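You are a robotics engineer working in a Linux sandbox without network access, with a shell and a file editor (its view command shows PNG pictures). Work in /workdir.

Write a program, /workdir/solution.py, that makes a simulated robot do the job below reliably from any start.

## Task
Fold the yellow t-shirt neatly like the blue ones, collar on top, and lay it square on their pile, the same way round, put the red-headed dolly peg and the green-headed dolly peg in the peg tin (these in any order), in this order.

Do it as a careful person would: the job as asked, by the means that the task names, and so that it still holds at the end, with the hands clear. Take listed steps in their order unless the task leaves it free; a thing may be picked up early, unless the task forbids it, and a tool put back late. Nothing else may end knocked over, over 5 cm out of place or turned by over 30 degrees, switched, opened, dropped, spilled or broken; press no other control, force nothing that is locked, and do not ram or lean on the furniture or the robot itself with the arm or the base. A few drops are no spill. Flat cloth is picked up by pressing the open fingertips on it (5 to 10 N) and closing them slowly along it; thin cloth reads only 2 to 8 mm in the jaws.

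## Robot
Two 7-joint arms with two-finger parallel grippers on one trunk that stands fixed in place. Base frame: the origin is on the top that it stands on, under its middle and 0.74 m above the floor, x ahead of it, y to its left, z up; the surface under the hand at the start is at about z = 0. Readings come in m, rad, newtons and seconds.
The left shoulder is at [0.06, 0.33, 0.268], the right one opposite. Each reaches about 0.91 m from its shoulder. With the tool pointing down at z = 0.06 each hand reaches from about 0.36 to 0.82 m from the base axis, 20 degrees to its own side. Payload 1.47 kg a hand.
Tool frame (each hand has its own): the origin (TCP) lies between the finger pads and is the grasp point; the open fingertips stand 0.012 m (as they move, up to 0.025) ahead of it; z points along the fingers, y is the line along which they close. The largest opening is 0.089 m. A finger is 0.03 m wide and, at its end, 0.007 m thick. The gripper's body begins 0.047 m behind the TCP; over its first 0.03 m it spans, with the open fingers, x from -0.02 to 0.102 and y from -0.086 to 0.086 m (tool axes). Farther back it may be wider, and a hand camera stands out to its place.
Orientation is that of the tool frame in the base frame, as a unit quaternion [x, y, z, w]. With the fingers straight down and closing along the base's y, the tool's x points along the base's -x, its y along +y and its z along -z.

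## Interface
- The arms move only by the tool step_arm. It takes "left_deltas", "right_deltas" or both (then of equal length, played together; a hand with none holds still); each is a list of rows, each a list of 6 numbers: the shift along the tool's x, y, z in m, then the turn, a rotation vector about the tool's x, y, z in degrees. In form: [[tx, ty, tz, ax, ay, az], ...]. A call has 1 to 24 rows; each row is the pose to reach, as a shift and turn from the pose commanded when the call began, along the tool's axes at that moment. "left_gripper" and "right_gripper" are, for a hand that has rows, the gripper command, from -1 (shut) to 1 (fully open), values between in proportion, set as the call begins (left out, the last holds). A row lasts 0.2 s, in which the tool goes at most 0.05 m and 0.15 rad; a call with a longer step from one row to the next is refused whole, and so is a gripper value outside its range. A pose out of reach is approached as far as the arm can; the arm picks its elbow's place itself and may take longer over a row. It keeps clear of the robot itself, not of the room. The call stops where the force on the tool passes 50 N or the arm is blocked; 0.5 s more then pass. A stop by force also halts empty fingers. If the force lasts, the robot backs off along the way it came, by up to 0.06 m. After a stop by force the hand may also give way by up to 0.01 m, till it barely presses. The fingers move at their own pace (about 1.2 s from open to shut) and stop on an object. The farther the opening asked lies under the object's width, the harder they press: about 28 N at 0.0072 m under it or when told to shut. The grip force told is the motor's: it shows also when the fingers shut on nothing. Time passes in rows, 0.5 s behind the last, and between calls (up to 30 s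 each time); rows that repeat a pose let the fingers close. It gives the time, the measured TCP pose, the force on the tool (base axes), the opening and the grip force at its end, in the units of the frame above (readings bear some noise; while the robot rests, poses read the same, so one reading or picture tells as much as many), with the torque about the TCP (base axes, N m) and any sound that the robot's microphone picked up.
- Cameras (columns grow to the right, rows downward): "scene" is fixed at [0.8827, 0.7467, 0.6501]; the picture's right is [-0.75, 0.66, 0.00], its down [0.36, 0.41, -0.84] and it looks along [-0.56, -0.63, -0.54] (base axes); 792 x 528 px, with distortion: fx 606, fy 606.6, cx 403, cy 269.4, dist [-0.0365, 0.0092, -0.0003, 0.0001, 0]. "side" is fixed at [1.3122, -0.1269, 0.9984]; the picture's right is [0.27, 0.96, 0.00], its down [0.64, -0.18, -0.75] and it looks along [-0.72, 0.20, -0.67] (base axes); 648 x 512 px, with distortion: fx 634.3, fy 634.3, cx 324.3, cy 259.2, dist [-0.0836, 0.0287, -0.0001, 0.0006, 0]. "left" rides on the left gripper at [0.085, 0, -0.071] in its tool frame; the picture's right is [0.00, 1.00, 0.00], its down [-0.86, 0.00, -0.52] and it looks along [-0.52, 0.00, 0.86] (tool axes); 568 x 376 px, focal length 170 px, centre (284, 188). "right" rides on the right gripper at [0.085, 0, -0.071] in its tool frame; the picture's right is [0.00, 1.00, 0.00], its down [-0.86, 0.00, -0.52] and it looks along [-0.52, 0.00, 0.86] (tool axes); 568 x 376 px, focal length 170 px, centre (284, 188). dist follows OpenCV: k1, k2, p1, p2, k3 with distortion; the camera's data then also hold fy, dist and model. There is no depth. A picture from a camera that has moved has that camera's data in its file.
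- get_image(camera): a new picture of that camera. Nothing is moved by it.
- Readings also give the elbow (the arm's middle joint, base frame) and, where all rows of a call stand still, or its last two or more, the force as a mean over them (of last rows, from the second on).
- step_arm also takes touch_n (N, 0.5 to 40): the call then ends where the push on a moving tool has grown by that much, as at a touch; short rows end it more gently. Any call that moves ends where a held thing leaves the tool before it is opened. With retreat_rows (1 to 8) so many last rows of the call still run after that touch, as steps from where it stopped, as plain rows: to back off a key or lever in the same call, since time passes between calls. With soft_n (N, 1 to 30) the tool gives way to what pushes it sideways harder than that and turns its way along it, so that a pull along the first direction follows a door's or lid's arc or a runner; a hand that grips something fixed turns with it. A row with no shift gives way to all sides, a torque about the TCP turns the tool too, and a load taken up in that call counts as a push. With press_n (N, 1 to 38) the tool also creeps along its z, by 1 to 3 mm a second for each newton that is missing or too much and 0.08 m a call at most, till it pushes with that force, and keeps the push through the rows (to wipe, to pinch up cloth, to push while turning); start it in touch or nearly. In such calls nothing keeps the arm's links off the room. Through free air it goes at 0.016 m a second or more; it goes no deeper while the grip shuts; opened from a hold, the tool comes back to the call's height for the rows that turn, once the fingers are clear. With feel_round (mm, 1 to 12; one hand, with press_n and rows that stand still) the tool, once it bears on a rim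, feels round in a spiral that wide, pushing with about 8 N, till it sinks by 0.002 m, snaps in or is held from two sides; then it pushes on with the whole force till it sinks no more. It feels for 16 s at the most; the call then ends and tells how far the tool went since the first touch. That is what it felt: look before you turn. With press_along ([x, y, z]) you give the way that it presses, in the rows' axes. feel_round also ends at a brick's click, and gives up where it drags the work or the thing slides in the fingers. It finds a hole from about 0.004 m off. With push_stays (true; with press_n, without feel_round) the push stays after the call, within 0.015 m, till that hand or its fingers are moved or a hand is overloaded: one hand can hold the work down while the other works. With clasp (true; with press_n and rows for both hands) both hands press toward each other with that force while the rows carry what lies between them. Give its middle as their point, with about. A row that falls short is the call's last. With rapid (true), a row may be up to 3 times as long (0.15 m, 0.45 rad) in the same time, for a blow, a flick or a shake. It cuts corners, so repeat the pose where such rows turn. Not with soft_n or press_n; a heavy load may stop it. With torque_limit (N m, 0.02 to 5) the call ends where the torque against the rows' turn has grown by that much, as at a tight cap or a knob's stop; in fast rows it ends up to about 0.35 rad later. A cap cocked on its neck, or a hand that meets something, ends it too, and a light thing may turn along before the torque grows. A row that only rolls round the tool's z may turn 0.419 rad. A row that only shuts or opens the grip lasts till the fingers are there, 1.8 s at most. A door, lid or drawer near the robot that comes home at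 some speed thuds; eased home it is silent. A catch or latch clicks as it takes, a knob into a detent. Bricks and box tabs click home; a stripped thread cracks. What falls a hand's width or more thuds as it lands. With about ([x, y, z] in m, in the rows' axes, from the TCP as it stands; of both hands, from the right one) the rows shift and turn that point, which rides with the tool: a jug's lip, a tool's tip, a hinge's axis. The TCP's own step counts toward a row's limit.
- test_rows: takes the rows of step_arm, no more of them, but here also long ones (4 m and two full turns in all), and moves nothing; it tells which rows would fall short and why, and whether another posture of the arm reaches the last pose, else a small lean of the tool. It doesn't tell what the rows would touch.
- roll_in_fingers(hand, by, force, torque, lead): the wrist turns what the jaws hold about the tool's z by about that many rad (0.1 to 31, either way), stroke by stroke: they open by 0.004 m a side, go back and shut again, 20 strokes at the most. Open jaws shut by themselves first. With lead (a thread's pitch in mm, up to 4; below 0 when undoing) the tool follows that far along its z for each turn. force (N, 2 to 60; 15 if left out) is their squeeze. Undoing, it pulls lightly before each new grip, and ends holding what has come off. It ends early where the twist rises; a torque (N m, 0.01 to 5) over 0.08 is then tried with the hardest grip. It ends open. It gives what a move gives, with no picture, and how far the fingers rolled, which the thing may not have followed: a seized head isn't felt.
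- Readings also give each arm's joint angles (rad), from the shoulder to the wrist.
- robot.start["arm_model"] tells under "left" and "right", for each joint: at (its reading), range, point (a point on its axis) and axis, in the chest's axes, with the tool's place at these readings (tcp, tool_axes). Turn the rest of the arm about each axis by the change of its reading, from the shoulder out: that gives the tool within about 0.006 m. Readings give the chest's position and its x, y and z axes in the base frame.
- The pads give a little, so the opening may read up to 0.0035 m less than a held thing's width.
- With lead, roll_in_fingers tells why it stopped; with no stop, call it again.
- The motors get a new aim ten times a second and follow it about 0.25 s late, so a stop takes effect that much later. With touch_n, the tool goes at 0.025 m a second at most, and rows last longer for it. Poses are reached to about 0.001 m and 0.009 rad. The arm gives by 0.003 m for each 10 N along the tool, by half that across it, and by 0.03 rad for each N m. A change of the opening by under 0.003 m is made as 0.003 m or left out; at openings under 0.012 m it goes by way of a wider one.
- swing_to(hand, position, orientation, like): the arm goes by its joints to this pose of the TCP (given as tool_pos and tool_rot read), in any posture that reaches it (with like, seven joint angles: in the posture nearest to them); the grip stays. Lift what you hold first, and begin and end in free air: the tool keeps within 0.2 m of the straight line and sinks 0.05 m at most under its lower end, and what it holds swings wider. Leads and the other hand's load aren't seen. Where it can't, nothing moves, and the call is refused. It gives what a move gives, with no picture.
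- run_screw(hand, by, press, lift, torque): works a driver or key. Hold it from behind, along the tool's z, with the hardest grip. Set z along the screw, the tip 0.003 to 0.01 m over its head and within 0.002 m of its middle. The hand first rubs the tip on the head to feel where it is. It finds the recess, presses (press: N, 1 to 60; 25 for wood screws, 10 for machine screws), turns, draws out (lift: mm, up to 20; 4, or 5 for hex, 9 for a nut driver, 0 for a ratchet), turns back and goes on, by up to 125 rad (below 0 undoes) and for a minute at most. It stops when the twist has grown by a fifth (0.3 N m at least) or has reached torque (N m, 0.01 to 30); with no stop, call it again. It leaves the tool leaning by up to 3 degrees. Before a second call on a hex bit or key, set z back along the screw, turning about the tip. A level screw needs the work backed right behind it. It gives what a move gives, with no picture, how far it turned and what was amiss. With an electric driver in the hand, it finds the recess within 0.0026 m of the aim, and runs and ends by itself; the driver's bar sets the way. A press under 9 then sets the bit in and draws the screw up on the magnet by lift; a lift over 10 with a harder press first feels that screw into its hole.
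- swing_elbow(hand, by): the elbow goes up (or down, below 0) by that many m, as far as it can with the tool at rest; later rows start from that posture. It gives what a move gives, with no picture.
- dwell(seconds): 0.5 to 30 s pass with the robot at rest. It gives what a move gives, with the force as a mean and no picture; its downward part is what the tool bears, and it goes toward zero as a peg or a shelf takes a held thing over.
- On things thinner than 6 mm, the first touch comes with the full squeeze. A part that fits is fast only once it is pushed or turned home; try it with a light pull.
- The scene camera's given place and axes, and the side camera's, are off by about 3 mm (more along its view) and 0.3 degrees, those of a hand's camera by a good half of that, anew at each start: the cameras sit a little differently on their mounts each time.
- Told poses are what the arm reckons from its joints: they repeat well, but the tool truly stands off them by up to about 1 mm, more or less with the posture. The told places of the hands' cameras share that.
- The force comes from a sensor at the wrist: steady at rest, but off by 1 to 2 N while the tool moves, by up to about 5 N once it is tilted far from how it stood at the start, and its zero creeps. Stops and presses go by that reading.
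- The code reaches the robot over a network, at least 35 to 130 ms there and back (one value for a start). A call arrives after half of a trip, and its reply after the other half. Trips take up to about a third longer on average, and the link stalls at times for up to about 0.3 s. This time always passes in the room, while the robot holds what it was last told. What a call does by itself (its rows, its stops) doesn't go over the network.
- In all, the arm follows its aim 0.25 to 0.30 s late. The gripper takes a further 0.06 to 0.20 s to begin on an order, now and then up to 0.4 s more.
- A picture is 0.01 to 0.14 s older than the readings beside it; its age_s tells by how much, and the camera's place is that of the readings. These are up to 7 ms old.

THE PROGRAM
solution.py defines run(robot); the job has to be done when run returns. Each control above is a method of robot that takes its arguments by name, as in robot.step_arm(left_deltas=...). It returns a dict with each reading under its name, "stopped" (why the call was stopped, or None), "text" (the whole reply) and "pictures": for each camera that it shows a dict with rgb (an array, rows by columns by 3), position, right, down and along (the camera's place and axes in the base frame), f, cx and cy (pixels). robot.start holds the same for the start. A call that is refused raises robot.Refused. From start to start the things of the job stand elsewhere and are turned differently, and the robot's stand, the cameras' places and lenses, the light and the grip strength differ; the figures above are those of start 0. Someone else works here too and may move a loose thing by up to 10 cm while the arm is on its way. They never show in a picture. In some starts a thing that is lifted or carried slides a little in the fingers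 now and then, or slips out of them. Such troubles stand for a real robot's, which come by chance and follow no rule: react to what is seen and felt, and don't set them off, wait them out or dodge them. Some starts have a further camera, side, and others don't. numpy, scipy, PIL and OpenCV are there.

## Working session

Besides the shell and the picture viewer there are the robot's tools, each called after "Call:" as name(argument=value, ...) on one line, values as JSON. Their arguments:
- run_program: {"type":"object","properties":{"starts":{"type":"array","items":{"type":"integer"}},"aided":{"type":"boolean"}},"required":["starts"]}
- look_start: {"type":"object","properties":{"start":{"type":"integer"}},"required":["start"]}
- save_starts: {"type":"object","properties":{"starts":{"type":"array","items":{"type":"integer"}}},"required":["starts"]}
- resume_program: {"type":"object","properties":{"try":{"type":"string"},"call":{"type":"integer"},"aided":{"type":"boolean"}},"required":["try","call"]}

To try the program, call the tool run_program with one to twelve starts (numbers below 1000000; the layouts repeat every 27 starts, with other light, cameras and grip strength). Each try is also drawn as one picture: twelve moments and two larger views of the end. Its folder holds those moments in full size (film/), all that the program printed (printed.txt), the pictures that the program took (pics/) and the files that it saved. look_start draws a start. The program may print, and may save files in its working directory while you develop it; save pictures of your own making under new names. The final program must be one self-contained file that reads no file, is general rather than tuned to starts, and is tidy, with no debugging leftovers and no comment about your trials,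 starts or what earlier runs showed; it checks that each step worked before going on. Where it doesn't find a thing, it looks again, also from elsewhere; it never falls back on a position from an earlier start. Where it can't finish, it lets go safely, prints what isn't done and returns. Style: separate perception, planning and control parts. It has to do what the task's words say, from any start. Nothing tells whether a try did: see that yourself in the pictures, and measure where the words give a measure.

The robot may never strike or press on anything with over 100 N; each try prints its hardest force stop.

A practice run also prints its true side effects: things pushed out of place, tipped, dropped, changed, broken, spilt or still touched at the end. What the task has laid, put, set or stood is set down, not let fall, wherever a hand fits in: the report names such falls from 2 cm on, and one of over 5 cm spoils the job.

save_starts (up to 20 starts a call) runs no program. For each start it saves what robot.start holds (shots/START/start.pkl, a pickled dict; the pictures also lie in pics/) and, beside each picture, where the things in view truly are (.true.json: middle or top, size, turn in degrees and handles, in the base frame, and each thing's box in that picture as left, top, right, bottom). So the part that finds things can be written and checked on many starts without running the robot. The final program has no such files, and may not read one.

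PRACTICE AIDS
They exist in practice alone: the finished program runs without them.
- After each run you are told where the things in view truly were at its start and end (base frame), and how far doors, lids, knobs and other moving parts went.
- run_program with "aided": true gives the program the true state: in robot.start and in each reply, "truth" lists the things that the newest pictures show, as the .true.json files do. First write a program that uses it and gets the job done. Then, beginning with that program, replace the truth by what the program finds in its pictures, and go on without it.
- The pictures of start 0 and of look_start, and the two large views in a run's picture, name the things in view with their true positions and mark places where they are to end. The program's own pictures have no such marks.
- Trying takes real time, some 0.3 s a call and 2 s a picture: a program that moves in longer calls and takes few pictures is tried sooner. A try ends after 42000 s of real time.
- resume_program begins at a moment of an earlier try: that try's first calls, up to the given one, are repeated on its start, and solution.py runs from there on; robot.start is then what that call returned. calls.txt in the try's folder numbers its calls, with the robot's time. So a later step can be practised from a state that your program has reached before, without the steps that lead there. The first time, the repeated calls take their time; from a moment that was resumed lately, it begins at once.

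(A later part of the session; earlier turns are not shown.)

```bash
cd /workdir && cat src/1_geometry.py src/2_perception.py
```

```text
"""Fold the yellow t-shirt, lay it on the pile of blue ones, then put both dolly pegs in the tin.

The shirt is stretched out by its sleeves, laid flat on its front by its hem, folded in from both
sides and then in half, turned round on the table, and carried to the pile with both hands.

Lengths are metres in the base frame, angles are degrees. A pose is the array
[x, y, z, yaw, lean_x, lean_y]: the tool turned by yaw about the vertical and then tipped from
straight down, so that its fingers point along the lean. The fingers close across the yaw, and the
hand's camera sits on the side opposite to it.
"""
from dataclasses import dataclass

import cv2
import numpy as np
from scipy import ndimage, stats
from scipy.spatial.transform import Rotation

HANDS = ('left', 'right')
SHOULDER = {'left': np.array([0.06, 0.33, 0.268]), 'right': np.array([0.06, -0.33, 0.268])}
AHEAD = np.array([1.0, 0.0])
FULL_OPENING = 0.089
FINGERTIP = 0.025  # how far the nearly shut fingertips stand ahead of the tool's origin

SHIRT_LENGTH, SHIRT_WIDTH, COLLAR_WIDTH = 0.437, 0.32, 0.104
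PRINT_TO_COLLAR = 0.158
FOLD_LOSS = 0.027  # the length of cloth that goes into the round of a thick fold
PILE_TOP, PILE_AREA = 0.05, 0.041
TIN_LENGTH, TIN_WIDTH, TIN_RIM, TIN_FLOOR = 0.125, 0.085, 0.053, 0.012
PEG_LENGTH, PEG_WIDTH, PEG_HEIGHT = 0.09, 0.016, 0.016
PEG_HEAD = 0.037  # from a peg's middle to that of its head
PEG_COLOURS = ('red', 'green')


class Trouble(Exception):
    """A step did not work out."""


# ======================================================================================= geometry

def unit(vector):
    return np.asarray(vector, float) / np.linalg.norm(vector)


def heading(vector):
    return float(np.degrees(np.arctan2(vector[1], vector[0])))


def direction(angle):
    return np.array([np.cos(np.radians(angle)), np.sin(np.radians(angle))])


def left_of(vector):
    return np.array([-vector[1], vector[0]])


def near_angle(angle, reference, period=360):
    """The equivalent of an angle that lies nearest to the reference."""
    return reference + (angle - reference + period / 2) % period - period / 2


@dataclass
class Box:
    """A level rectangle; its length runs along the axis."""
    centre: np.ndarray
    axis: np.ndarray
    length: float
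    width: float

    def at(self, along, across=0.0):
        return self.centre + along * self.axis + across * left_of(self.axis)

    def local(self, points):
        return (points - self.centre) @ np.array([self.axis, left_of(self.axis)]).T

    def distance(self, points):
        """Distance from the outline, negative inside."""
        beyond = np.abs(self.local(points)) - [self.length / 2, self.width / 2]
        return np.linalg.norm(np.maximum(beyond, 0), axis=-1) + np.minimum(beyond.max(axis=-1), 0)


def pose(xy, z, yaw, lean=(0, 0)):
    return np.array([xy[0], xy[1], z, yaw, lean[0], lean[1]], float)


def shifted(start, xy=(0, 0), z=0.0):
    return start + pose(xy, z, 0)


def lean_rotation(lean):
    return Rotation.from_rotvec([lean[1], -lean[0], 0], degrees=True)


def orientation(tool):
    fingers_down = Rotation.from_euler('y', 180, degrees=True)
    return lean_rotation(tool[4:]) * Rotation.from_euler('z', tool[3], degrees=True) * fingers_down


def bearing(hand, xy):
    return heading(xy[:2] - SHOULDER[hand][:2])


# ===================================================================================== perception

class TopView:
    """A hand camera's picture laid onto a level plane.

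    red and blue are log ratios to green, light is log green. All three are taken relative to the
    table top in the same picture, which cancels exposure and colour cast.
    """

    def __init__(self, picture, height, around=None, radius=0.15, cell=0.002):
        low, high = ((0.0, -0.65), (0.85, 0.8)) if around is None else (around - radius, around + radius)
        self.cell = cell
        self.points = np.dstack(np.meshgrid(np.arange(low[0], high[0], cell),
                                            np.arange(low[1], high[1], cell), indexing='ij'))
        rays = np.dstack([self.points, np.full(self.points.shape[:2], height)]) - picture['position']
        depth = np.maximum(rays @ picture['along'], 1e-6)
        column = (picture['f'] * (rays @ picture['right']) / depth + picture['cx']).astype('f4')
        row = (picture['f'] * (rays @ picture['down']) / depth + picture['cy']).astype('f4')
        rows, columns = picture['rgb'].shape[:2]
        self.seen = (column >= 0) & (column <= columns - 1) & (row >= 0) & (row <= rows - 1)
        colours = cv2.remap(self._relative_colours(picture['rgb']), column, row, cv2.INTER_LINEAR)
        self.red, self.blue, self.light = np.moveaxis(colours, -1, 0)

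    @staticmethod
    def _relative_colours(rgb):
        red, green, blue = np.moveaxis(np.log(cv2.GaussianBlur(rgb.astype('f4'), (0, 0), 0.7) + 4), -1, 0)
        colours = np.dstack([red - green, blue - green, green])
        sample = colours[::3, ::3].reshape(-1, 3)
        table = sample[(sample[:, 0] < -0.15) & (sample[:, 1] < 0.06) & (sample[:, 1] > -0.3)]
        if len(table) < 100:
            raise Trouble('the table top is not in view')
        return colours - np.median(table, axis=0)

    def bare_table(self):
        return self.seen & (np.abs(self.red) < 0.19) & (np.abs(self.blue) < 0.16)

    def plain_ground(self):
        """1 where there is neither wood nor wicker, yellow cloth or floor."""
        return (self.seen & (self.red - self.blue < 0.5)).astype(float)

    def sample(self, layer, points):
        index = (points - self.points[0, 0]) / self.cell
        return ndimage.map_coordinates(layer, np.moveaxis(index, -1, 0), order=1)


def opened(mask, size):
    return cv2.morphologyEx(mask.astype('u1'), cv2.MORPH_OPEN, np.ones((size, size), 'u1')) > 0


def grown(mask, size):
    return cv2.dilate(mask.astype('u1'), np.ones((size, size), 'u1')) > 0


def blobs(view, mask, smallest, largest=np.inf):
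    """The connected parts of a mask within a range of areas, largest first."""
    _, labels, sizes, _ = cv2.connectedComponentsWithStats(mask.astype('u1'))
    areas = sizes[1:, cv2.CC_STAT_AREA] * view.cell ** 2
    return [labels == index + 1 for index in np.argsort(-areas) if smallest <= areas[index] <= largest]


def extent(points, origin, way, half_width=0.012):
    """How far the points reach from the origin in a narrow lane along the given way."""
    along, across = Box(origin, way, 0, 0).local(points).T
    lane = along[np.abs(across) < half_width]
    return float(np.percentile(lane, 99.5)) if len(lane) else 0.0


def fit_edge(points, origin, way, span):
    """The distance from the origin of the edge that faces the given way, and the angle it is turned by."""
    lanes = np.linspace(-span / 2, span / 2, 9)
    reach = [extent(points, origin + lane * left_of(way), way, span / 16) for lane in lanes]
    slope, offset = stats.siegelslopes(reach, lanes)
    return offset, -np.degrees(np.arctan(slope))


def fit_box(points, axis, spread=30):
    """The rectangle that the points fill, spurs left out; its axis is within the spread of the given one."""
    sample = points[::max(1, len(points) // 3000) | 1]

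    def box_at(angle):
        frame = Box(np.zeros(2), direction(angle), 0, 0)
        low, high = np.percentile(frame.local(sample), [1.5, 98.5], axis=0)
        return Box(frame.at(*(low + high) / 2), frame.axis, *(high - low) / 0.97)

    boxes = (box_at(heading(axis) + turn) for turn in np.arange(-spread, spread + 1, 3))
    box = min(boxes, key=lambda box: box.length * box.width)
    turns = [fit_edge(points, box.centre, side * left_of(box.axis), 0.7 * box.length)[1] for side in (1, -1)]
    return box_at(heading(box.axis) + np.clip(np.mean(turns), -6, 6))


def extreme(points, way):
    reach = points @ way
    return points[reach > reach.max() - 0.002].mean(axis=0)


@dataclass
class Cloth:
    """The yellow shirt's footprint, and the middle of the print on its front if that shows."""
    points: np.ndarray
    area: float
    print_at: np.ndarray


def cloth_mask(view):
    """The largest patch of yellow, with its creases and its print. Wood and wicker are redder."""
    yellow = opened((view.blue < np.minimum(-0.33, -0.78 * view.red)) & (view.red > 0.2), 3)
    patches = blobs(view, ~opened(~yellow, 5), 0.005)
    return ndimage.binary_fill_holes(patches[0]) if patches else np.zeros_like(view.seen)


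def find_cloth(picture, height):
    view = TopView(picture, height)
    mask = cloth_mask(view)
    if not mask.any():
        return None
    prints = blobs(view, mask & (view.red > 0.9), 0.001)
    return Cloth(view.points[mask], mask.sum() * view.cell ** 2, view.points[prints[0]].mean(axis=0) if prints else None)


def corner_at(cloth, tip):
    """A corner of the footprint and the way that it points."""
    corner = cloth.points[np.linalg.norm(cloth.points - tip, axis=1) < 0.028]
    return tip, unit(tip - corner.mean(axis=0))


def find_tips(cloth):
    """The two corners of a heap that lie farthest apart, the right or near one first."""
    hull = cv2.convexHull(cloth.points.astype('f4'))[:, 0].astype(float)
    spans = np.linalg.norm(hull[:, None] - hull[None], axis=-1)
    ends = hull[list(np.unravel_index(spans.argmax(), spans.shape))]
    return [corner_at(cloth, tip) for tip in sorted(ends, key=sum)]


def find_hem(cloth):
    """The straight edge far from the robot, as a box of no length that faces outward, or None."""
    far = cloth.points[cloth.points[:, 0] > cloth.points[:, 0].max() - 0.1]
    left, right = extreme(far, direction(45)), extreme(far, direction(-45))
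    width = np.linalg.norm(left - right)
    if not 0.14 < width < SHIRT_WIDTH + 0.03:
        return None
    middle, outward = (left + right) / 2, -left_of(left - right) / width
    bulge, turn = fit_edge(cloth.points, middle - 0.05 * outward, outward, 0.8 * width)
    if abs(bulge - 0.05) > 0.02 or abs(turn) > 10 or abs(heading(outward)) > 25:
        return None
    return Box(middle, outward, 0, width)


def find_body(cloth):
    """The shirt at full length on its front, as a box along its middle from collar to hem, or None."""
    hem = find_hem(cloth)
    if hem is None or cloth.print_at is not None:
        return None
    offset, turn = fit_edge(cloth.points, hem.at(-0.05), hem.axis, 0.8 * hem.width)
    hem = Box(hem.at(offset - 0.05), direction(heading(hem.axis) + turn), 0, hem.width)
    local = hem.local(cloth.points)
    top = local[local[:, 0] < local[:, 0].min() + 0.04]
    collar = np.array([top[:, 0].min(), top[:, 1].mean()])
    halves = [top[side * (top[:, 1] - collar[1]) > 0.015] for side in (1, -1)]
    if all(len(half) for half in halves):
        left, right = (extreme(half, -AHEAD) for half in halves)
        if abs(left[1] - right[1] - COLLAR_WIDTH) < 0.025:
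            collar = (left + right) / 2
    if abs(collar[0] + SHIRT_LENGTH) > 0.035:
        return None
    return Box(hem.at(collar[0] / 2, collar[1]), hem.axis, -collar[0], hem.width)


def side_reach(cloth, body, side):
    """How far the cloth reaches out from the body's middle line, at several places from shoulder to hem."""
    places = np.linspace(0.05 - body.length / 2, body.length / 2 - 0.02, 14)
    return np.array([extent(cloth.points, body.at(along), side * left_of(body.axis)) for along in places])


def cross_section(cloth, box, along):
    """At a place along a box: how far the cloth's middle lies left of the box's middle line, and how wide it is."""
    left, right = (extent(cloth.points, box.at(along), side * left_of(box.axis), 0.015) for side in (1, -1))
    return (left - right) / 2, left + right


def find_packet(cloth):
    """The folded shirt, front up, its axis running from the collar to the fold, or None."""
    if cloth.print_at is None:
        return None
    box = fit_box(cloth.points, cloth.print_at - cloth.points.mean(axis=0))
    if not (0.17 < box.length < 0.28 and 0.15 < box.width < 0.24 and cloth.area > 0.85 * box.length * box.width):
        return None
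    fold, _ = fit_edge(cloth.points, box.centre, box.axis, 0.75 * box.width)
    collar = np.mean([extent(cloth.points, box.at(0, side * COLLAR_WIDTH / 2), -box.axis, 0.02) for side in (1, -1)])
    return Box(box.at((fold - collar) / 2), box.axis, fold + collar, box.width)


def top_length(cloth, packet):
    """From the packet's fold to the points of its collar, which are too thin to be measured themselves."""
    return (packet.at(packet.length / 2) - cloth.print_at) @ packet.axis + PRINT_TO_COLLAR


def find_room(picture):
    """The x of the table's far edge, and points of what stands on the table besides the shirt."""
    view = TopView(picture, 0.0)
    x, y = np.moveaxis(view.points, -1, 0)
    clear = opened(view.bare_table(), 3) | grown(cloth_mask(view), 9)
    end = x[:, 0][(clear & (np.abs(y) < 0.2)).sum(axis=1) * view.cell > 0.15].max()
    taken = opened(view.seen & ~clear, 4) & (x > 0.18) & (x < end - 0.012)
    return end + 0.012, view.points[taken & grown(~taken, 3)]


def find_free_table(picture):
    """Points on the bare table, with their distances from everything else."""
    view = TopView(picture, 0.0, cell=0.004)
    free = ~opened(~view.bare_table(), 2)
    return view.points[free], ndimage.distance_transform_edt(free)[free] * view.cell


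def find_pile(picture):
    """The top blue shirt, its axis running from the collar to the fold."""
    view = TopView(picture, PILE_TOP - 0.01)
    blue = opened((view.blue - view.red > 0.25) & (view.blue > 0.1), 5)
    for mask in blobs(view, blue, 0.75 * PILE_AREA, 1.4 * PILE_AREA):
        points = view.points[ndimage.binary_fill_holes(mask)]
        box = fit_box(points, AHEAD, 45)
        if box.width > box.length:
            box = fit_box(points, left_of(box.axis), 3)
        along = box.local(points)[:, 0]
        if len(points) * view.cell ** 2 < 0.85 * box.length * box.width or np.ptp(along) > 1.35 * box.width:
            continue
        if (along > along.max() - 0.018).sum() < (along < along.min() + 0.018).sum():
            box.axis, along = -box.axis, -along
        # The thin collar points and the rounded sides read a little small.
        collar, fold = along.min() - 0.008, np.percentile(along, 99.7) + 0.002
        return Box(box.at((collar + fold) / 2), box.axis, fold - collar, box.width + 0.007)
    return None


def tin_silhouette(tin, camera):
    """What the tin covers in the plane of its rim, the outer walls that face the camera included."""
    half, nadir = np.array([tin.length, tin.width]) / 2, tin.local(camera[:2])
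    shrink = (camera[2] - TIN_RIM) / (camera[2] - TIN_FLOOR)
    low = np.minimum(-half, nadir - (half + nadir) * shrink)
    high = np.maximum(half, nadir + (half - nadir) * shrink)
    return Box(tin.at(*(low + high) / 2), tin.axis, *(high - low))


def find_tin(picture, earlier=None):
    """The tin, found by its pale outline round a warm-coloured floor; only about as it stood earlier, if given."""
    view = TopView(picture, TIN_RIM, earlier and earlier.centre, radius=0.2, cell=0.003)
    pale = np.clip(2 - np.abs(view.red - 0.33) / 0.13, 0, 1) * np.clip(2 - np.abs(view.blue - 0.05) / 0.13, 0, 1)
    shine = (pale * np.clip(view.light + 0.9, 0, 1.6)).astype('f4')
    warm = (np.clip((view.red - view.blue - 0.14) / 0.1, 0, 1) * (view.blue > -0.3) * (view.red < 0.7)).astype('f4')
    offsets = np.dstack(np.meshgrid(*[np.arange(-31, 32) * view.cell] * 2, indexing='ij'))

    def match(guess, angle):
        outline = tin_silhouette(Box(guess, direction(angle), TIN_LENGTH, TIN_WIDTH), picture['position'])
        depth = outline.distance(guess + offsets)
        rim, outside, inside = (np.exp(-((depth - at) / 0.0025) ** 2) for at in (-0.003, 0.004, -0.025))
        scores = (cv2.filter2D(shine, -1, (rim / rim.sum() - outside / outside.sum()).astype('f4'))
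                  * cv2.filter2D(warm, -1, (inside / inside.sum()).astype('f4')))
        return scores.max(), angle, view.points[np.unravel_index(scores.argmax(), scores.shape)]

    if earlier is None:
        _, angle, centre = max(match(np.asarray(picture['position'][:2]), angle) for angle in range(0, 180, 12))
    else:
        angle, centre = heading(earlier.axis), earlier.centre
    score, angle, centre = max(match(centre, angle + step) for step in range(-6, 7, 2))
    return Box(centre, direction(angle), TIN_LENGTH, TIN_WIDTH) if score > 0.15 else None


def head_mask(view, colour):
    return view.red > 0.8 if colour == 'red' else (view.red < -0.1) & (view.red + view.blue < -0.22)


def find_heads(view, colour):
    """The places of small balls of a peg head's colour that have plain ground round them."""
    _, _, sizes, middles = cv2.connectedComponentsWithStats(head_mask(view, colour).astype('u1'))
    areas = sizes[:, cv2.CC_STAT_AREA] * view.cell ** 2
    heads = view.points[0, 0] + middles[(areas > 3e-5) & (areas < 6e-4), ::-1] * view.cell
    ring = 0.018 * direction(np.arange(0, 360, 20)).T
    return heads[view.sample(view.plain_ground(), heads[:, None] + ring).mean(axis=1) > 0.5]


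def find_peg(picture, colour, near=None):
    """The peg with a head of this colour: a wooden bar on plain ground. Its axis points to the head."""
    view = TopView(picture, PEG_HEIGHT, near, radius=0.16, cell=0.002 if near is None else 0.001)
    wood = np.clip((view.red - view.blue - 0.3) / 0.2, 0, 1) * (view.blue > -0.38) * (view.red < 0.8)
    ground = view.plain_ground()
    angles = np.radians(np.arange(0, 360, 3))[:, None, None]
    back = np.linspace(0.012, 0.074, 14)[:, None]

    def share(layer, head, *sides):
        x = head[0] - back * np.cos(angles) - np.array(sides) * np.sin(angles)
        y = head[1] - back * np.sin(angles) + np.array(sides) * np.cos(angles)
        return view.sample(layer, np.stack([x, y], axis=-1)).mean(axis=(1, 2))

    best, found = 0.3, None
    for head in find_heads(view, colour):
        scores = share(wood, head, -0.005, 0, 0.005) * share(ground, head, -0.018) * share(ground, head, 0.018)
        if scores.max() > best:
            best, axis = scores.max(), direction(np.degrees(angles.flat[scores.argmax()]))
            found = Box(head - PEG_HEAD * axis, axis, PEG_LENGTH, PEG_WIDTH)
    if found is None:
        return None
    body = view.points[(wood > 0.5) & (found.distance(view.points) < 0.007)]
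    slope, offset = np.polyfit(*found.local(body).T, 1)
    return Box(found.at(0, offset), unit(found.at(1, slope) - found.at(0, 0)), PEG_LENGTH, PEG_WIDTH)


def find_held_head(picture, colour, tips, yaw):
    """How far along the yaw the head of the peg in the jaws is from the fingertips, or None."""
    view = TopView(picture, tips[2] + 0.004, tips[:2], radius=0.1, cell=0.001)
    lane = Box(tips[:2], direction(yaw), 2 * PEG_LENGTH, 0.024)
    heads = blobs(view, opened(head_mask(view, colour) & view.seen & (lane.distance(view.points) < 0), 3), 3e-5, 5e-4)
    return lane.local(view.points[heads[0]].mean(axis=0))[0] if heads else None


def heads_in_tin(picture, tin):
    """Where the heads of the pegs in the tin lie, by colour. They look paler in the light that its walls reflect."""
    view = TopView(picture, TIN_FLOOR + PEG_WIDTH / 2, tin.centre, radius=0.1, cell=0.001)
    inside = view.seen & (tin.distance(view.points) < 0)
    masks = {'red': (view.red > 0.7) & (view.red + view.blue > 0.65), 'green': (view.red < 0.15) & (view.red + view.blue < 0.02)}
    return {colour: view.points[head].mean(axis=0)
            for colour, mask in masks.items() for head in blobs(view, opened(mask & inside, 4), 4e-5, 4e-4)[:1]}
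```

```bash
cd /workdir && cat src/3_planning.py
```

```text
# ======================================================================================= planning
# Heights here are those of the fingertips. A way maps each hand that moves to its list of poses.

NARROW, MEDIUM, WIDE = 0.03, 0.035, 0.045  # openings for pinching cloth
PEG_OPENING = 0.028
PINCH_HEIGHT = 0.006
PEG_CARRY_HEIGHT = TIN_RIM + 0.07  # clears the rim even with a peg that hangs by its end
PEG_HOVER_HEIGHT = TIN_RIM + 0.022
GRIP_SPAN = 0.14  # between the hands on the shoulders
HEM_INSET = 0.038  # from the hem to the grip that folds a side in
# The room that a pinch needs beside the low things on the left (1) and the basket on the right (-1):
HAND_ROOM = {1: 0.04, -1: 0.09}  # with the jaws opening toward them
FLAT_ROOM = {1: 0.018, -1: 0.048}  # with the hand's flat side toward them


def finger_axis(lean):
    tip = np.radians(np.hypot(*lean))
    return np.append(np.radians(lean) * np.sinc(tip / np.pi), -np.cos(tip))


def tips_at(xy, z, yaw, lean=(0, 0)):
    """The pose that puts the fingertips at a place."""
    return pose(xy, z, yaw, lean) - np.append(FINGERTIP * finger_axis(lean), [0, 0, 0])


def tips_of(tool):
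    return tool[:3] + FINGERTIP * finger_axis(tool[4:])


def strain(hand, tool):
    """How far the wrist would lie outside the range that the arm covers well; 0 within it."""
    fingers = finger_axis(tool[4:])
    flange = tool[:3] - 0.247 * fingers - SHOULDER[hand]
    outward = flange * [1, 1, 0]
    span = np.linalg.norm(flange - 0.076 * unit(outward - (outward @ fingers) * fingers))
    return max(span - 0.642, 0.148 - span, 0.165 - np.linalg.norm(outward), 0.0)


def easiest(hand, options):
    """The first of the poses that is within reach, or else the one that is nearest to it."""
    tried = []
    for tool in options:
        tried.append(tool)
        if strain(hand, tool) == 0:
            return tool
    return min(tried, key=lambda tool: strain(hand, tool))


def reaching(hand, xy, z, yaw, lean=(0, 0)):
    """Fingertips at a place, leaned from or toward the shoulder as far as the arm's reach asks for."""
    outward = direction(bearing(hand, xy))
    radial = np.dot(lean, outward)
    sideways = lean - radial * outward
    is_far = np.linalg.norm(xy - SHOULDER[hand][:2]) > 0.45
    leans = np.arange(radial, 66, 1.5) if is_far else np.arange(radial, -36, -1.5)
    fade = 15 if is_far else np.inf
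    return easiest(hand, (tips_at(xy, z, yaw, tip * outward + sideways * max(0, 1 - abs(tip - radial) / fade))
                          for tip in leans))


def pinching(hand, xy, yaw, tip=0, surface=0.0):
    """A pose just over flat cloth. It only tips about the line of closing, so that both fingers bear."""
    tips = sorted(range(-25, 23), key=lambda other: abs(other - tip))
    return easiest(hand, (tips_at(xy, surface + PINCH_HEIGHT + 0.015 * abs(np.sin(np.radians(tip))), yaw,
                                  tip * direction(yaw)) for tip in tips))


def raised(hand, tool, rise):
    """The pose lifted, and drawn in toward the shoulder if it would get out of reach."""
    lifted = shifted(tool, z=rise)
    return shifted(lifted, min(0, strain(hand, tool) - strain(hand, lifted)) * direction(bearing(hand, tool)))


def usable_yaw(hand, xy, yaw):
    """The nearest yaw that keeps the wrist's last joint off its stop."""
    return bearing(hand, xy) + np.clip((yaw - bearing(hand, xy)) % 360, 20, 340)


def overhead(hand, xy, wide=False):
    """A pose from which the hand's camera looks down on a place."""
    return reaching(hand, xy - 0.03 * AHEAD, 0.335 if wide else 0.25, 180, (15 if wide else 22, 0))


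def aside(hand, others):
    """A waiting pose that leaves the other hand room for its poses."""
    side = 1 if hand == 'left' else -1
    y = side * max([0.05 * side + 0.25] + [side * tool[1] + 0.3 for tool in others])
    return pose((0.35, y), 0.27, 180)


def as_way(moments):
    """Turns a list of simultaneous poses into a way."""
    return {hand: [moment[hand] for moment in moments] for hand in moments[0]}


def apart(axis, distance):
    """A shift for each hand, out to its own side of an axis."""
    return {'left': distance * left_of(axis), 'right': -distance * left_of(axis)}


def room(obstacles, origin, way, half_width=0.05):
    """How far it is from the origin to the first obstacle in a lane along the given way."""
    along, across = Box(origin, way, 0, 0).local(obstacles).T
    return along[(along > 0) & (np.abs(across) < half_width)].min(initial=0.4)


def plan_hem_place(table_end, obstacles):
    """Where the middle of the hem goes so that the flat shirt is clear of things and well within reach."""
    def merit(hem):
        body = Box(hem - SHIRT_LENGTH / 2 * AHEAD, AHEAD, SHIRT_LENGTH, SHIRT_WIDTH)
        sleeves = Box(hem - [0.31, 0.012], AHEAD, 0.17, 0.455)  # with room for the hand on the basket's side
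        clearance = min(body.distance(obstacles).min(initial=0.032) - 0.012, sleeves.distance(obstacles).min(initial=0.02))
        grips = [pinching('right', hem - [0.335, 0.185], 180), pinching('left', hem - [HEM_INSET, 0.15], 180)]
        cramp = sum(strain(hand, grip) + 0.0005 * np.hypot(*grip[4:]) for hand, grip in zip(HANDS[::-1], grips))
        return (clearance - cramp - max(0.0, hem[0] + 0.04 - table_end) - 0.05 * abs(hem[1] + 0.04)
                - 0.1 * abs(hem[0] - 0.545))

    return max((np.array([x, y]) for x in (0.52, 0.53, 0.545, 0.56) for y in np.arange(-0.12, 0.041, 0.01)), key=merit)


def plan_stretch_lane(hem, obstacles):
    """The y along which the shirt is first laid down. It tends to hang a little left of the hands."""
    left, right = (room(obstacles, hem - 0.08 * AHEAD, side * left_of(AHEAD), 0.13) for side in (1, -1))
    beside_hand = room(obstacles, np.array([0.29, hem[1]]), -left_of(AHEAD), 0.09)
    return max(hem[1] + (left - right) / 2 - 0.02, hem[1] - beside_hand + 0.245, -0.1)


def plan_sleeve_grip(hand, tip, outward):
    """A pinch on a corner that sticks out of the heap, and the pose from which the hand slides in."""
    depth, turn, run_up = (0.038, 180, 0.05) if hand == 'left' else (0.022, -90, 0.005)
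    xy = tip - depth * outward
    grip = pinching(hand, xy, usable_yaw(hand, xy, heading(outward) + turn))
    return grip, shifted(grip, run_up * outward, 0.014)


def is_cramped(grip, obstacles):
    """Whether the right hand lacks the room for a grip, so near to its shoulder, the trunk or the basket."""
    return (strain('right', grip) > 0 or np.linalg.norm(grip[:2]) < 0.15
            or np.linalg.norm(obstacles - grip[:2], axis=1).min(initial=1) < 0.085)


def side_by_side(x, y, z, span, yaws=(180, 180), lean=(0, 0)):
    return {hand: reaching(hand, np.array([x, y + side * span / 2]), z, yaw, lean)
            for hand, side, yaw in zip(HANDS, (1, -1), yaws)}


def plan_lift_by_sleeves(grips, y, yaws):
    """Lifts the heap clear, a little toward the open, and hangs it up between the hands."""
    hung, lifted = side_by_side(0.42, y, 0.335, 0.36, yaws), {}
    for hand, grip in grips.items():
        lifted[hand] = reaching(hand, (0.8 * tips_of(grip) + 0.2 * tips_of(hung[hand]))[:2], 0.145, grip[3])
    return as_way([lifted, hung])


def plan_lay_by_sleeves(y, span, table_end, yaws):
    """Lowers the hanging shirt toward the robot, so that it lands on its front with the hem far."""
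    back = max(0.0, 0.53 - table_end)
    profile = ((0.585, 0.305, 15, 0), (0.535, 0.245, 10, 0), (0.33, 0.075, 0, 0), (0.24, 0.045, 0, 0.06))
    return as_way([side_by_side(x - back, y, z, span - slack, yaws, (lean, 0)) for x, z, lean, slack in profile])


def plan_hem_grips(hem, obstacles):
    """Grips on both ends of the hem, or as near to them as there is room, and their distances from its middle."""
    middle, grips, reaches = hem.at(-0.017), {}, []
    for hand, side in zip(HANDS, (1, -1)):
        outward = side * left_of(hem.axis)
        reaches.append(min(hem.width / 2 - NARROW / 2, room(obstacles, middle, outward) - HAND_ROOM[side]))
        grips[hand] = pinching(hand, middle + reaches[-1] * outward, heading(hem.axis) + 180)
    return grips, reaches


def plan_lay_by_hem(hem, span):
    """Lowers the shirt that hangs by its hem away from the robot, so that the collar lands near."""
    profile = ((0.43, 0.405), (0.39, 0.355), (0.09, 0.065), (0.02, 0.01))
    return as_way([side_by_side(hem[0] - back, hem[1], z, span) for back, z in profile])


def turn_over(start, end, low):
    """Share of the way, place and height along which a flap is turned over without being pulled."""
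    radius = np.linalg.norm(end - start) / 2
    profile = ((0.2, 0.55, 0.004), (0.5, 0.87, 0.007), (0.8, 0.52, 0.014), (1, 0, 0.02), (1, 0, low))
    return [(share, start + share * (end - start), rise * radius + extra) for share, rise, extra in profile]


def plan_side_fold(cloth, body, side, half_width, table_end, obstacles):
    """Grips on the sleeve and the hem of one side (1 is left), the way that folds them in, and the strokes after it."""
    outward = side * left_of(body.axis)
    hem_inset = max(HEM_INSET, body.at(body.length / 2, side * SHIRT_WIDTH / 2)[0] - table_end + 0.03)
    places = (0.1 - body.length / 2, body.length / 2 - hem_inset)
    grips, way, strokes = {}, {}, {}
    for hand, along in zip(HANDS[::side], places):
        middle = body.at(along)
        edge, space = extent(cloth.points, middle, outward), room(obstacles, middle, outward)
        # What lies beyond the grip is not turned over, and has to end up inside the strip all the same.
        if space - HAND_ROOM[side] > min(edge - 0.019, (edge + half_width) / 2 + 0.023):
            grip = min(edge - 0.011, space - HAND_ROOM[side])
            yaw, tip, loss, stroke = heading(body.axis) + 180, 0, 0.031, 0.03
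        else:
            grip = min(edge - 0.015, space - FLAT_ROOM[side])
            yaw, tip, loss, stroke = heading(outward), 8, 0.07, 0.0
        end = min(2 * half_width - grip + loss, half_width - (edge - grip) - 0.005)
        grips[hand] = pinching(hand, middle + grip * outward, yaw, tip)
        way[hand] = [tips_at(xy, z, yaw, grips[hand][4:])
                     for _, xy, z in turn_over(middle + grip * outward, middle + end * outward, 0.016)]
        strokes[hand] = -np.clip(end + 0.01, 0, stroke) * outward
    return grips, way, strokes


def plan_half_fold(cloth, body, length):
    """Grips on both shoulders, and the way that lays them over the hem for a packet of this length."""
    shoulders, hem = (np.clip(cross_section(cloth, body, along)[0], -0.015, 0.015)
                      for along in (0.05 - body.length / 2, body.length / 2 - 0.04))
    lanes = {hand: body.at(0, shoulders + side * GRIP_SPAN / 2) for hand, side in zip(HANDS, (1, -1))}
    depth = np.mean([extent(cloth.points, lane, -body.axis) for lane in lanes.values()]) - MEDIUM / 2 + 0.003
    tail = body.length / 2 - depth + MEDIUM / 2
    end = (2 * length - body.length / 2 - tail + 0.01) * body.axis + (hem - shoulders) * left_of(body.axis)
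    # The jaws lie along the slope of the shoulders; the hands lean alike, to keep clear of each other.
    yaws = {'left': heading(body.axis) + 250, 'right': heading(body.axis) + 110}
    grips = {'right': pinching('right', lanes['right'] - depth * body.axis, yaws['right'], 4)}
    grips['left'] = pinching('left', lanes['left'] - depth * body.axis, yaws['left'],
                             max(4, 2 - grips['right'][4:] @ direction(yaws['right'])))
    way = {}
    for hand, side in zip(HANDS, (1, -1)):
        way[hand] = []
        for share, xy, z in turn_over(lanes[hand] - depth * body.axis, lanes[hand] + end, 0.014):
            yaw = yaws[hand] + 40 * side * share
            tip = (1 - share) * grips[hand][4:] @ direction(yaws[hand]) + 6 * share
            way[hand].append(reaching(hand, xy, z, yaw, tip * direction(yaw) - 15 * max(0, 2 * share - 1) * body.axis))
    return grips, way


def plan_spin(packet, goal):
    """A press on the middle of the packet, and the way that slides it to the goal and turns it there."""
    turn = near_angle(heading(goal.axis) - heading(packet.axis), 0)
    yaw = near_angle(heading(packet.axis) + turn / 2, bearing('right', packet.centre) + 180, 180) - turn / 2
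    way = [tips_at(goal.centre, 0.0, yaw + share * turn) for share in (0.15, 0.6, 1)]
    return tips_at(packet.centre, 0.0, yaw), way


class Carry:
    """Takes the packet by both sides, just inside the hem that is hidden underneath, and lays it down elsewhere.

    The pinched ridges stiffen the packet, so that its fold hangs DROOP below the hands and well over LEAD ahead.
    """

    HIGH, DROOP, LEAD = 0.2, 0.09, 0.058
    SHALLOW_BITE, DEEP_BITE = 0.0275, 0.046

    def __init__(self, cloth, packet, hem_width, least_bite):
        self.packet = packet
        self.top = top_length(cloth, packet)
        self.hang = SHIRT_LENGTH - FOLD_LOSS - self.top - 0.024  # from the fold to the grips
        offset, width = cross_section(cloth, packet, packet.length / 2 - self.hang)
        self.middle = packet.at(packet.length / 2 - self.hang, offset)
        # The jaws meet this far inside the edges: the narrower the hem, the deeper they have to reach for it.
        self.bite = min(max((width - hem_width) / 2 + 0.026, least_bite), self.DEEP_BITE)
        self.span, self.opening = width - 2 * self.bite, self.bite + 0.0175
        # Each hand moves in as it shuts and out as it opens, so that the cloth between them is neither strained nor rucked.
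        self.inward = self.bite + 0.006 - self.opening / 2

    def beside(self, middle, axis, z, wider=0.0, lean=8):
        """Both hands on either side of a place, leaning apart so as to keep clear of each other."""
        lean = max(lean, 8 + 280 * (0.12 - self.span))
        return {hand: reaching(hand, middle + (self.span / 2 + wider) * outward, z, heading(axis) + 180, -lean * outward)
                for hand, outward in apart(axis, 1).items()}

    def pair(self, middle, axis, z):
        """Both hands beside a place, or as much short of it as the arms' reach asks for."""
        for short in np.arange(0, 0.1, 0.003):
            poses = self.beside(middle - short * axis, axis, z)
            if not any(strain(hand, tool) for hand, tool in poses.items()):
                break
        return poses

    def grips(self):
        """The outer fingers stand on the table beside the packet, to scoop up all of its layers."""
        return self.beside(self.middle, self.packet.axis, 0.01, self.inward, 13)

    def squeeze(self):
        return apart(self.packet.axis, -self.inward)

    def spread(self, place):
        return apart(place.axis, self.inward + 0.008)

    def lift(self):
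        return as_way([self.pair(self.middle + ahead * self.packet.axis, self.packet.axis, z)
                       for ahead, z in ((0.03, self.DROOP), (0.07, self.HIGH))])

    def goal_on(self, pile):
        """The middle of the pile, or as near to it as the right arm can set the fold down."""
        for back in np.arange(0, 0.016, 0.001):
            goal = Box(pile.at(0, 0.002) - back * direction(bearing('right', pile.centre)), pile.axis, 0, 0)
            poses = self.beside(goal.at(self.top / 2 - self.LEAD - 0.012), goal.axis, PILE_TOP + self.DROOP)
            if not strain('right', poses['right']):
                break
        return goal

    def cross(self, start, goal):
        """From a place in the air to where the fold hangs just beyond its place on the goal."""
        end = goal.at(self.top / 2 - self.LEAD)
        return as_way([self.pair(start + share * (end - start), goal.axis, self.HIGH) for share in np.linspace(0, 1, 7)[1:]])

    def lay(self, goal, surface):
        """Sets the fold down and draws the packet out flat, until it lies centred on the goal."""
        profile = ((self.LEAD, self.DROOP), (self.hang - 0.024, 0.05), (self.hang - 0.008, 0.028), (self.hang - 0.003, 0.012))
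        return as_way([self.pair(goal.at(self.top / 2 - back), goal.axis, surface + rise) for back, rise in profile])


def misfit(cloth, packet, pile):
    """How far the packet overhangs the pile and falls short of its edges at the worst, and the shift that centres it."""
    half = np.array([pile.length, pile.width]) / 2
    low, high = np.percentile(pile.local(cloth.points), [0.3, 99.7], axis=0)
    low[0] = min(low[0], pile.local(packet.at(packet.length / 2 - top_length(cloth, packet)))[0])
    beyond = np.append(high - half, -low - half)
    return beyond.max(), -beyond.min(), pile.centre - pile.at(*(low + high) / 2)


def plan_tug(cloth, packet, shift):
    """A pinch round the closed edge that leads when the packet on the pile is shifted, and the way that pulls it."""
    outward = max((packet.axis, left_of(packet.axis), -left_of(packet.axis)), key=lambda edge: edge @ shift)
    if outward @ shift < max(0.01, 0.6 * np.linalg.norm(shift)):
        return None
    xy = packet.centre + (extent(cloth.points, packet.centre, outward) - WIDE / 2 + 0.004) * outward
    grip = pinching('left', xy, near_angle(heading(outward) + 90, 135, 180), surface=PILE_TOP + 0.004)
    pull = shift - 0.004 * outward
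    return {'left': grip}, {'left': [shifted(grip, z=0.016), shifted(grip, pull, 0.016), shifted(grip, pull, 0.004)]}


def over_peg(peg, z, slide=0.0):
    """The left hand across a peg, its camera turned away from the pile; the peg's middle lies the slide beyond the tips."""
    yaw = near_angle(heading(peg.axis), max(115, bearing('left', peg.centre) + 115), 180)
    return reaching('left', peg.centre - slide * direction(yaw), z, yaw)


def crowds_pile(peg, pile):
    """Whether the hand, taking this peg, would brush a shirt that lies on the pile."""
    knuckles = np.array([peg.at(along, across) for along in (-0.018, 0.018) for across in (-0.05, 0, 0.05)])
    return pile.distance(knuckles).min() < 0.006


def plan_peg_rest(free, clearance, hem, pile, tin):
    """A place on the bare table near the tin where a peg is in nobody's way, or None."""
    reach = np.linalg.norm(free - SHOULDER['left'][:2], axis=1)
    good = (clearance > 0.052) & (reach > 0.23) & (reach < 0.62) & (pile.distance(free) > 0.08)
    good &= np.abs(free[:, 1] - hem[1]) > 0.3
    if not good.any():
        return None
    return Box(free[good][tin.distance(free[good]).argmin()], left_of(AHEAD), PEG_LENGTH, PEG_WIDTH)


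def plan_peg_bed(tin, taken, shift):
    """Where a peg goes in the tin: along it, beside the middle, away from a peg that lies there."""
    side = -np.sign(tin.local(taken[0])[1]) if taken else np.sign(left_of(tin.axis) @ (tin.centre - SHOULDER['left'][:2]))
    return Box(tin.at(shift, 0.011 * side), tin.axis, PEG_LENGTH, PEG_WIDTH)
```

```bash
cd /workdir && cat src/4_control.py
```

```text
# ======================================================================================== control

JAW_PACE = 0.0158  # how far the jaws open or shut in one row


class Arms:
    """Moves both arms through poses and reports what they hold."""

    def __init__(self, robot):
        self.robot = robot
        self.state = robot.start

    def pose(self, hand):
        position = np.array(self.state[hand + '_tool_pos'])
        rotation = Rotation.from_quat(self.state[hand + '_tool_rot'])
        fingers = rotation.apply([0, 0, 1])
        lean = direction(heading(fingers)) * np.degrees(np.arccos(np.clip(-fingers[2], -1, 1)))
        yaw = heading((lean_rotation(lean).inv() * rotation).apply([-1, 0, 0]))
        last_joint = np.degrees(self.state[hand + '_joint angles'][6]) * (1 if hand == 'left' else -1)
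        return pose(position, position[2], near_angle(yaw, bearing(hand, position) + 180 + last_joint), lean)

    def between_hands(self):
        return np.mean([tips_of(self.pose(hand))[:2] for hand in HANDS], axis=0)

    def width(self, hand):
        return self.state[hand + '_width']

    def push(self, hand):
        return self.state[hand + '_contact_force'][2]

    def holds_cloth(self, hand):
        return 0.001 < self.width(hand) < 0.018

    def holds_peg(self):
        return 0.009 < self.width('left') < 0.022

    def photo(self, hand):
        return self.robot.get_image(camera=hand)['pictures'][hand]

    def _step(self, rows, opening, **options):
        for hand, deltas in rows.items():
            options[hand + '_deltas'] = np.asarray(deltas, float).tolist()
            if opening is not None:
                options[hand + '_gripper'] = 2 * opening / FULL_OPENING - 1
        self.state = self.robot.step_arm(**options)
        return self.state['stopped']

    def _commanded(self, hand):
        """The commanded pose, which lies below the measured one while the hand presses."""
        return shifted(self.pose(hand), z=-0.0004 * self.push(hand) if self.push(hand) > 3 else 0.0)

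    def _deltas(self, hand, poses):
        start = self._commanded(hand)
        back = orientation(start).inv()
        return [np.append(back.apply(tool[:3] - start[:3]), (back * orientation(tool)).as_rotvec(degrees=True))
                for tool in poses]

    def _play(self, rows, opening, **options):
        """One call with a row for each pose."""
        stopped = self._step({hand: self._deltas(hand, poses) for hand, poses in rows.items()}, opening, **options)
        if stopped:
            raise Trouble(stopped)

    def _rows(self, way, stride, turn):
        """Cuts a way into rows, equally many for all hands. Yaws go round the last joint's stop."""
        legs = {hand: [self.pose(hand)] + [pose(tool, tool[2], near_angle(tool[3], bearing(hand, tool) + 180), tool[4:])
                                           for tool in poses] for hand, poses in way.items()}
        rows = {hand: [] for hand in way}
        count = len(next(iter(way.values())))
        for leg, longest in enumerate(np.broadcast_to(stride, count)):
            moves = {hand: poses[leg + 1] - poses[leg] for hand, poses in legs.items()}
            parts = max(max(np.linalg.norm(move[:3]) / longest, 1.1 * np.radians(np.linalg.norm(move[3:])) / turn)
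                        for move in moves.values())
            shares = np.linspace(0, 1, max(1, int(np.ceil(parts))) + 1)[1:]
            for hand, move in moves.items():
                rows[hand] += [legs[hand][leg] + share * move for share in shares]
        return rows

    def move(self, way, stride=0.045, opening=None, leeway=0.15, **options):
        """Follows a way, straying by the leeway at most. Returns True if it ended early at a touch that was asked for."""
        way = {hand: poses if isinstance(poses, list) else [poses] for hand, poses in way.items()}
        turn = 0.4 if options.get('rapid') else 0.14
        for _ in range(8):
            rows = self._rows(way, stride, turn)
            stopped = self._step({hand: self._deltas(hand, poses[:24]) for hand, poses in rows.items()},
                                 opening, **options)
            if stopped and 'touch_n' in options:
                return True
            if stopped:
                raise Trouble(stopped)
            # A call also ends at a row that falls short: go on with the rows after it.
            gaps = sum(np.linalg.norm((np.array(poses[:24]) - self.pose(hand)) * [1, 1, 1, 2e-3, 2e-3, 2e-3], axis=1)
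                       for hand, poses in rows.items())
            done = len(gaps) if gaps[-1] < 0.012 * len(way) else gaps.argmin() + 2
            way, stride = {hand: poses[done:] for hand, poses in rows.items()}, np.max(stride)
            if gaps.min() > leeway or (gaps[-1] > 0.04 and not any(way.values())):
                break
            if not any(way.values()):
                return False
        raise Trouble('a hand cannot reach its place')

    def travel(self, way, opening=None):
        self.move(way, 0.11, opening, rapid=True)

    def swing(self, hand, tool):
        """Goes to a pose in the arm's plain elbow-up posture."""
        side, turn = (1 if hand == 'left' else -1), bearing(hand, tool)
        like = [-side * np.radians(turn), -0.2, 0, 1.7, 0, 1.4, side * np.radians(near_angle(tool[3] - turn - 180, 0))]
        try:
            self.state = self.robot.swing_to(hand=hand, position=tool[:3].tolist(), like=[float(q) for q in like],
                                             orientation=orientation(tool).as_quat().tolist())
        except self.robot.Refused:
            self.move({hand: tool})

    def stay(self, hands, rows, opening=None, **options):
        stopped = self._step({hand: np.zeros((rows, 6)) for hand in hands}, opening, **options)
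        if stopped:
            raise Trouble(stopped)

    def press(self, grips, opening, force, run_up=None):
        """Comes down on the given poses and presses the fingertips on what lies there."""
        last = run_up or {hand: shifted(grip, z=0.03) for hand, grip in grips.items()}
        way = {hand: [raised(hand, last[hand], rise) for rise in (0.1, 0.04, 0)] + [grips[hand]] for hand in grips}
        self.move(way, [0.1, 0.06, 0.04, 0.025], opening, rapid=True)
        for _ in range(3):
            self.stay(grips, 3, press_n=force)
            if all(self.push(hand) > force - 3 for hand in grips):
                return
        raise Trouble('the fingertips found nothing to press on')

    def pinch(self, grips, opening, run_up=None):
        self.press(grips, opening, 7, run_up)
        self.stay(grips, 1, opening=0)
        self.check_cloth(grips)

    def _shift_with_jaws(self, shifts, travel, opening, extra_rows=0):
        """Shifts each hand in the time that its jaws take for their travel. A hand that is rolled keeps its lower finger level."""
        shares = np.minimum(JAW_PACE / travel * np.arange(1, np.ceil(travel / JAW_PACE) + extra_rows + 1), 1)
        rises = {hand: opening / 2 * max(0.0, abs(orientation(self.pose(hand)).apply([0, 1, 0])[2]) - 0.25) for hand in shifts}
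        self._play({hand: [shifted(self._commanded(hand), share * shift, share * rises[hand]) for share in shares]
                    for hand, shift in shifts.items()}, opening)

    def pinch_edges(self, grips, opening, squeeze):
        """Pinches thick edges, each hand moving by its squeeze as it shuts."""
        self.press(grips, opening, 6)
        self._shift_with_jaws(squeeze, opening, 0, 4)
        self.check_cloth(grips)

    def release_edges(self, opening, spread):
        self._shift_with_jaws(spread, opening, opening)
        self.release(spread, opening)

    def check_cloth(self, hands):
        if not all(self.holds_cloth(hand) for hand in hands):
            raise Trouble('the cloth is not in the jaws')

    def carry_cloth(self, way, stride=0.045, **options):
        self.move(way, stride, leeway=0.025, **options)
        self.check_cloth(way)

    def release(self, hands, opening, strokes=None):
        """Opens, strokes the cloth's end flat by a shift for each hand, and rises."""
        profile = [(0, 0)] * 3 + [(1 / 3, 0), (2 / 3, 0), (1, 0)] * bool(strokes) + [(1, 0.03), (1, 0.06), (1, 0.09)]
        strokes = strokes or dict.fromkeys(hands, np.zeros(2))
        self._play({hand: [raised(hand, shifted(self.pose(hand), share * strokes[hand]), rise) for share, rise in profile]
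                    for hand in hands}, opening)

    def let_go(self):
        """Sets down whatever is held, opens and rises."""
        holding = [hand for hand in HANDS if 0.001 < self.width(hand) < 0.024]
        if holding:
            down = {hand: shifted(self.pose(hand), z=0.015 - tips_of(self.pose(hand))[2]) for hand in holding}
            self.move({hand: shifted(tool, z=0.09) for hand, tool in down.items() if self.pose(hand)[2] > tool[2] + 0.09}
                      or {hand: self.pose(hand) for hand in holding})
            self.move(down, touch_n=4)
        self.release([hand for hand in HANDS if hand in holding or self.pose(hand)[2] < 0.15] or HANDS, MEDIUM)
```

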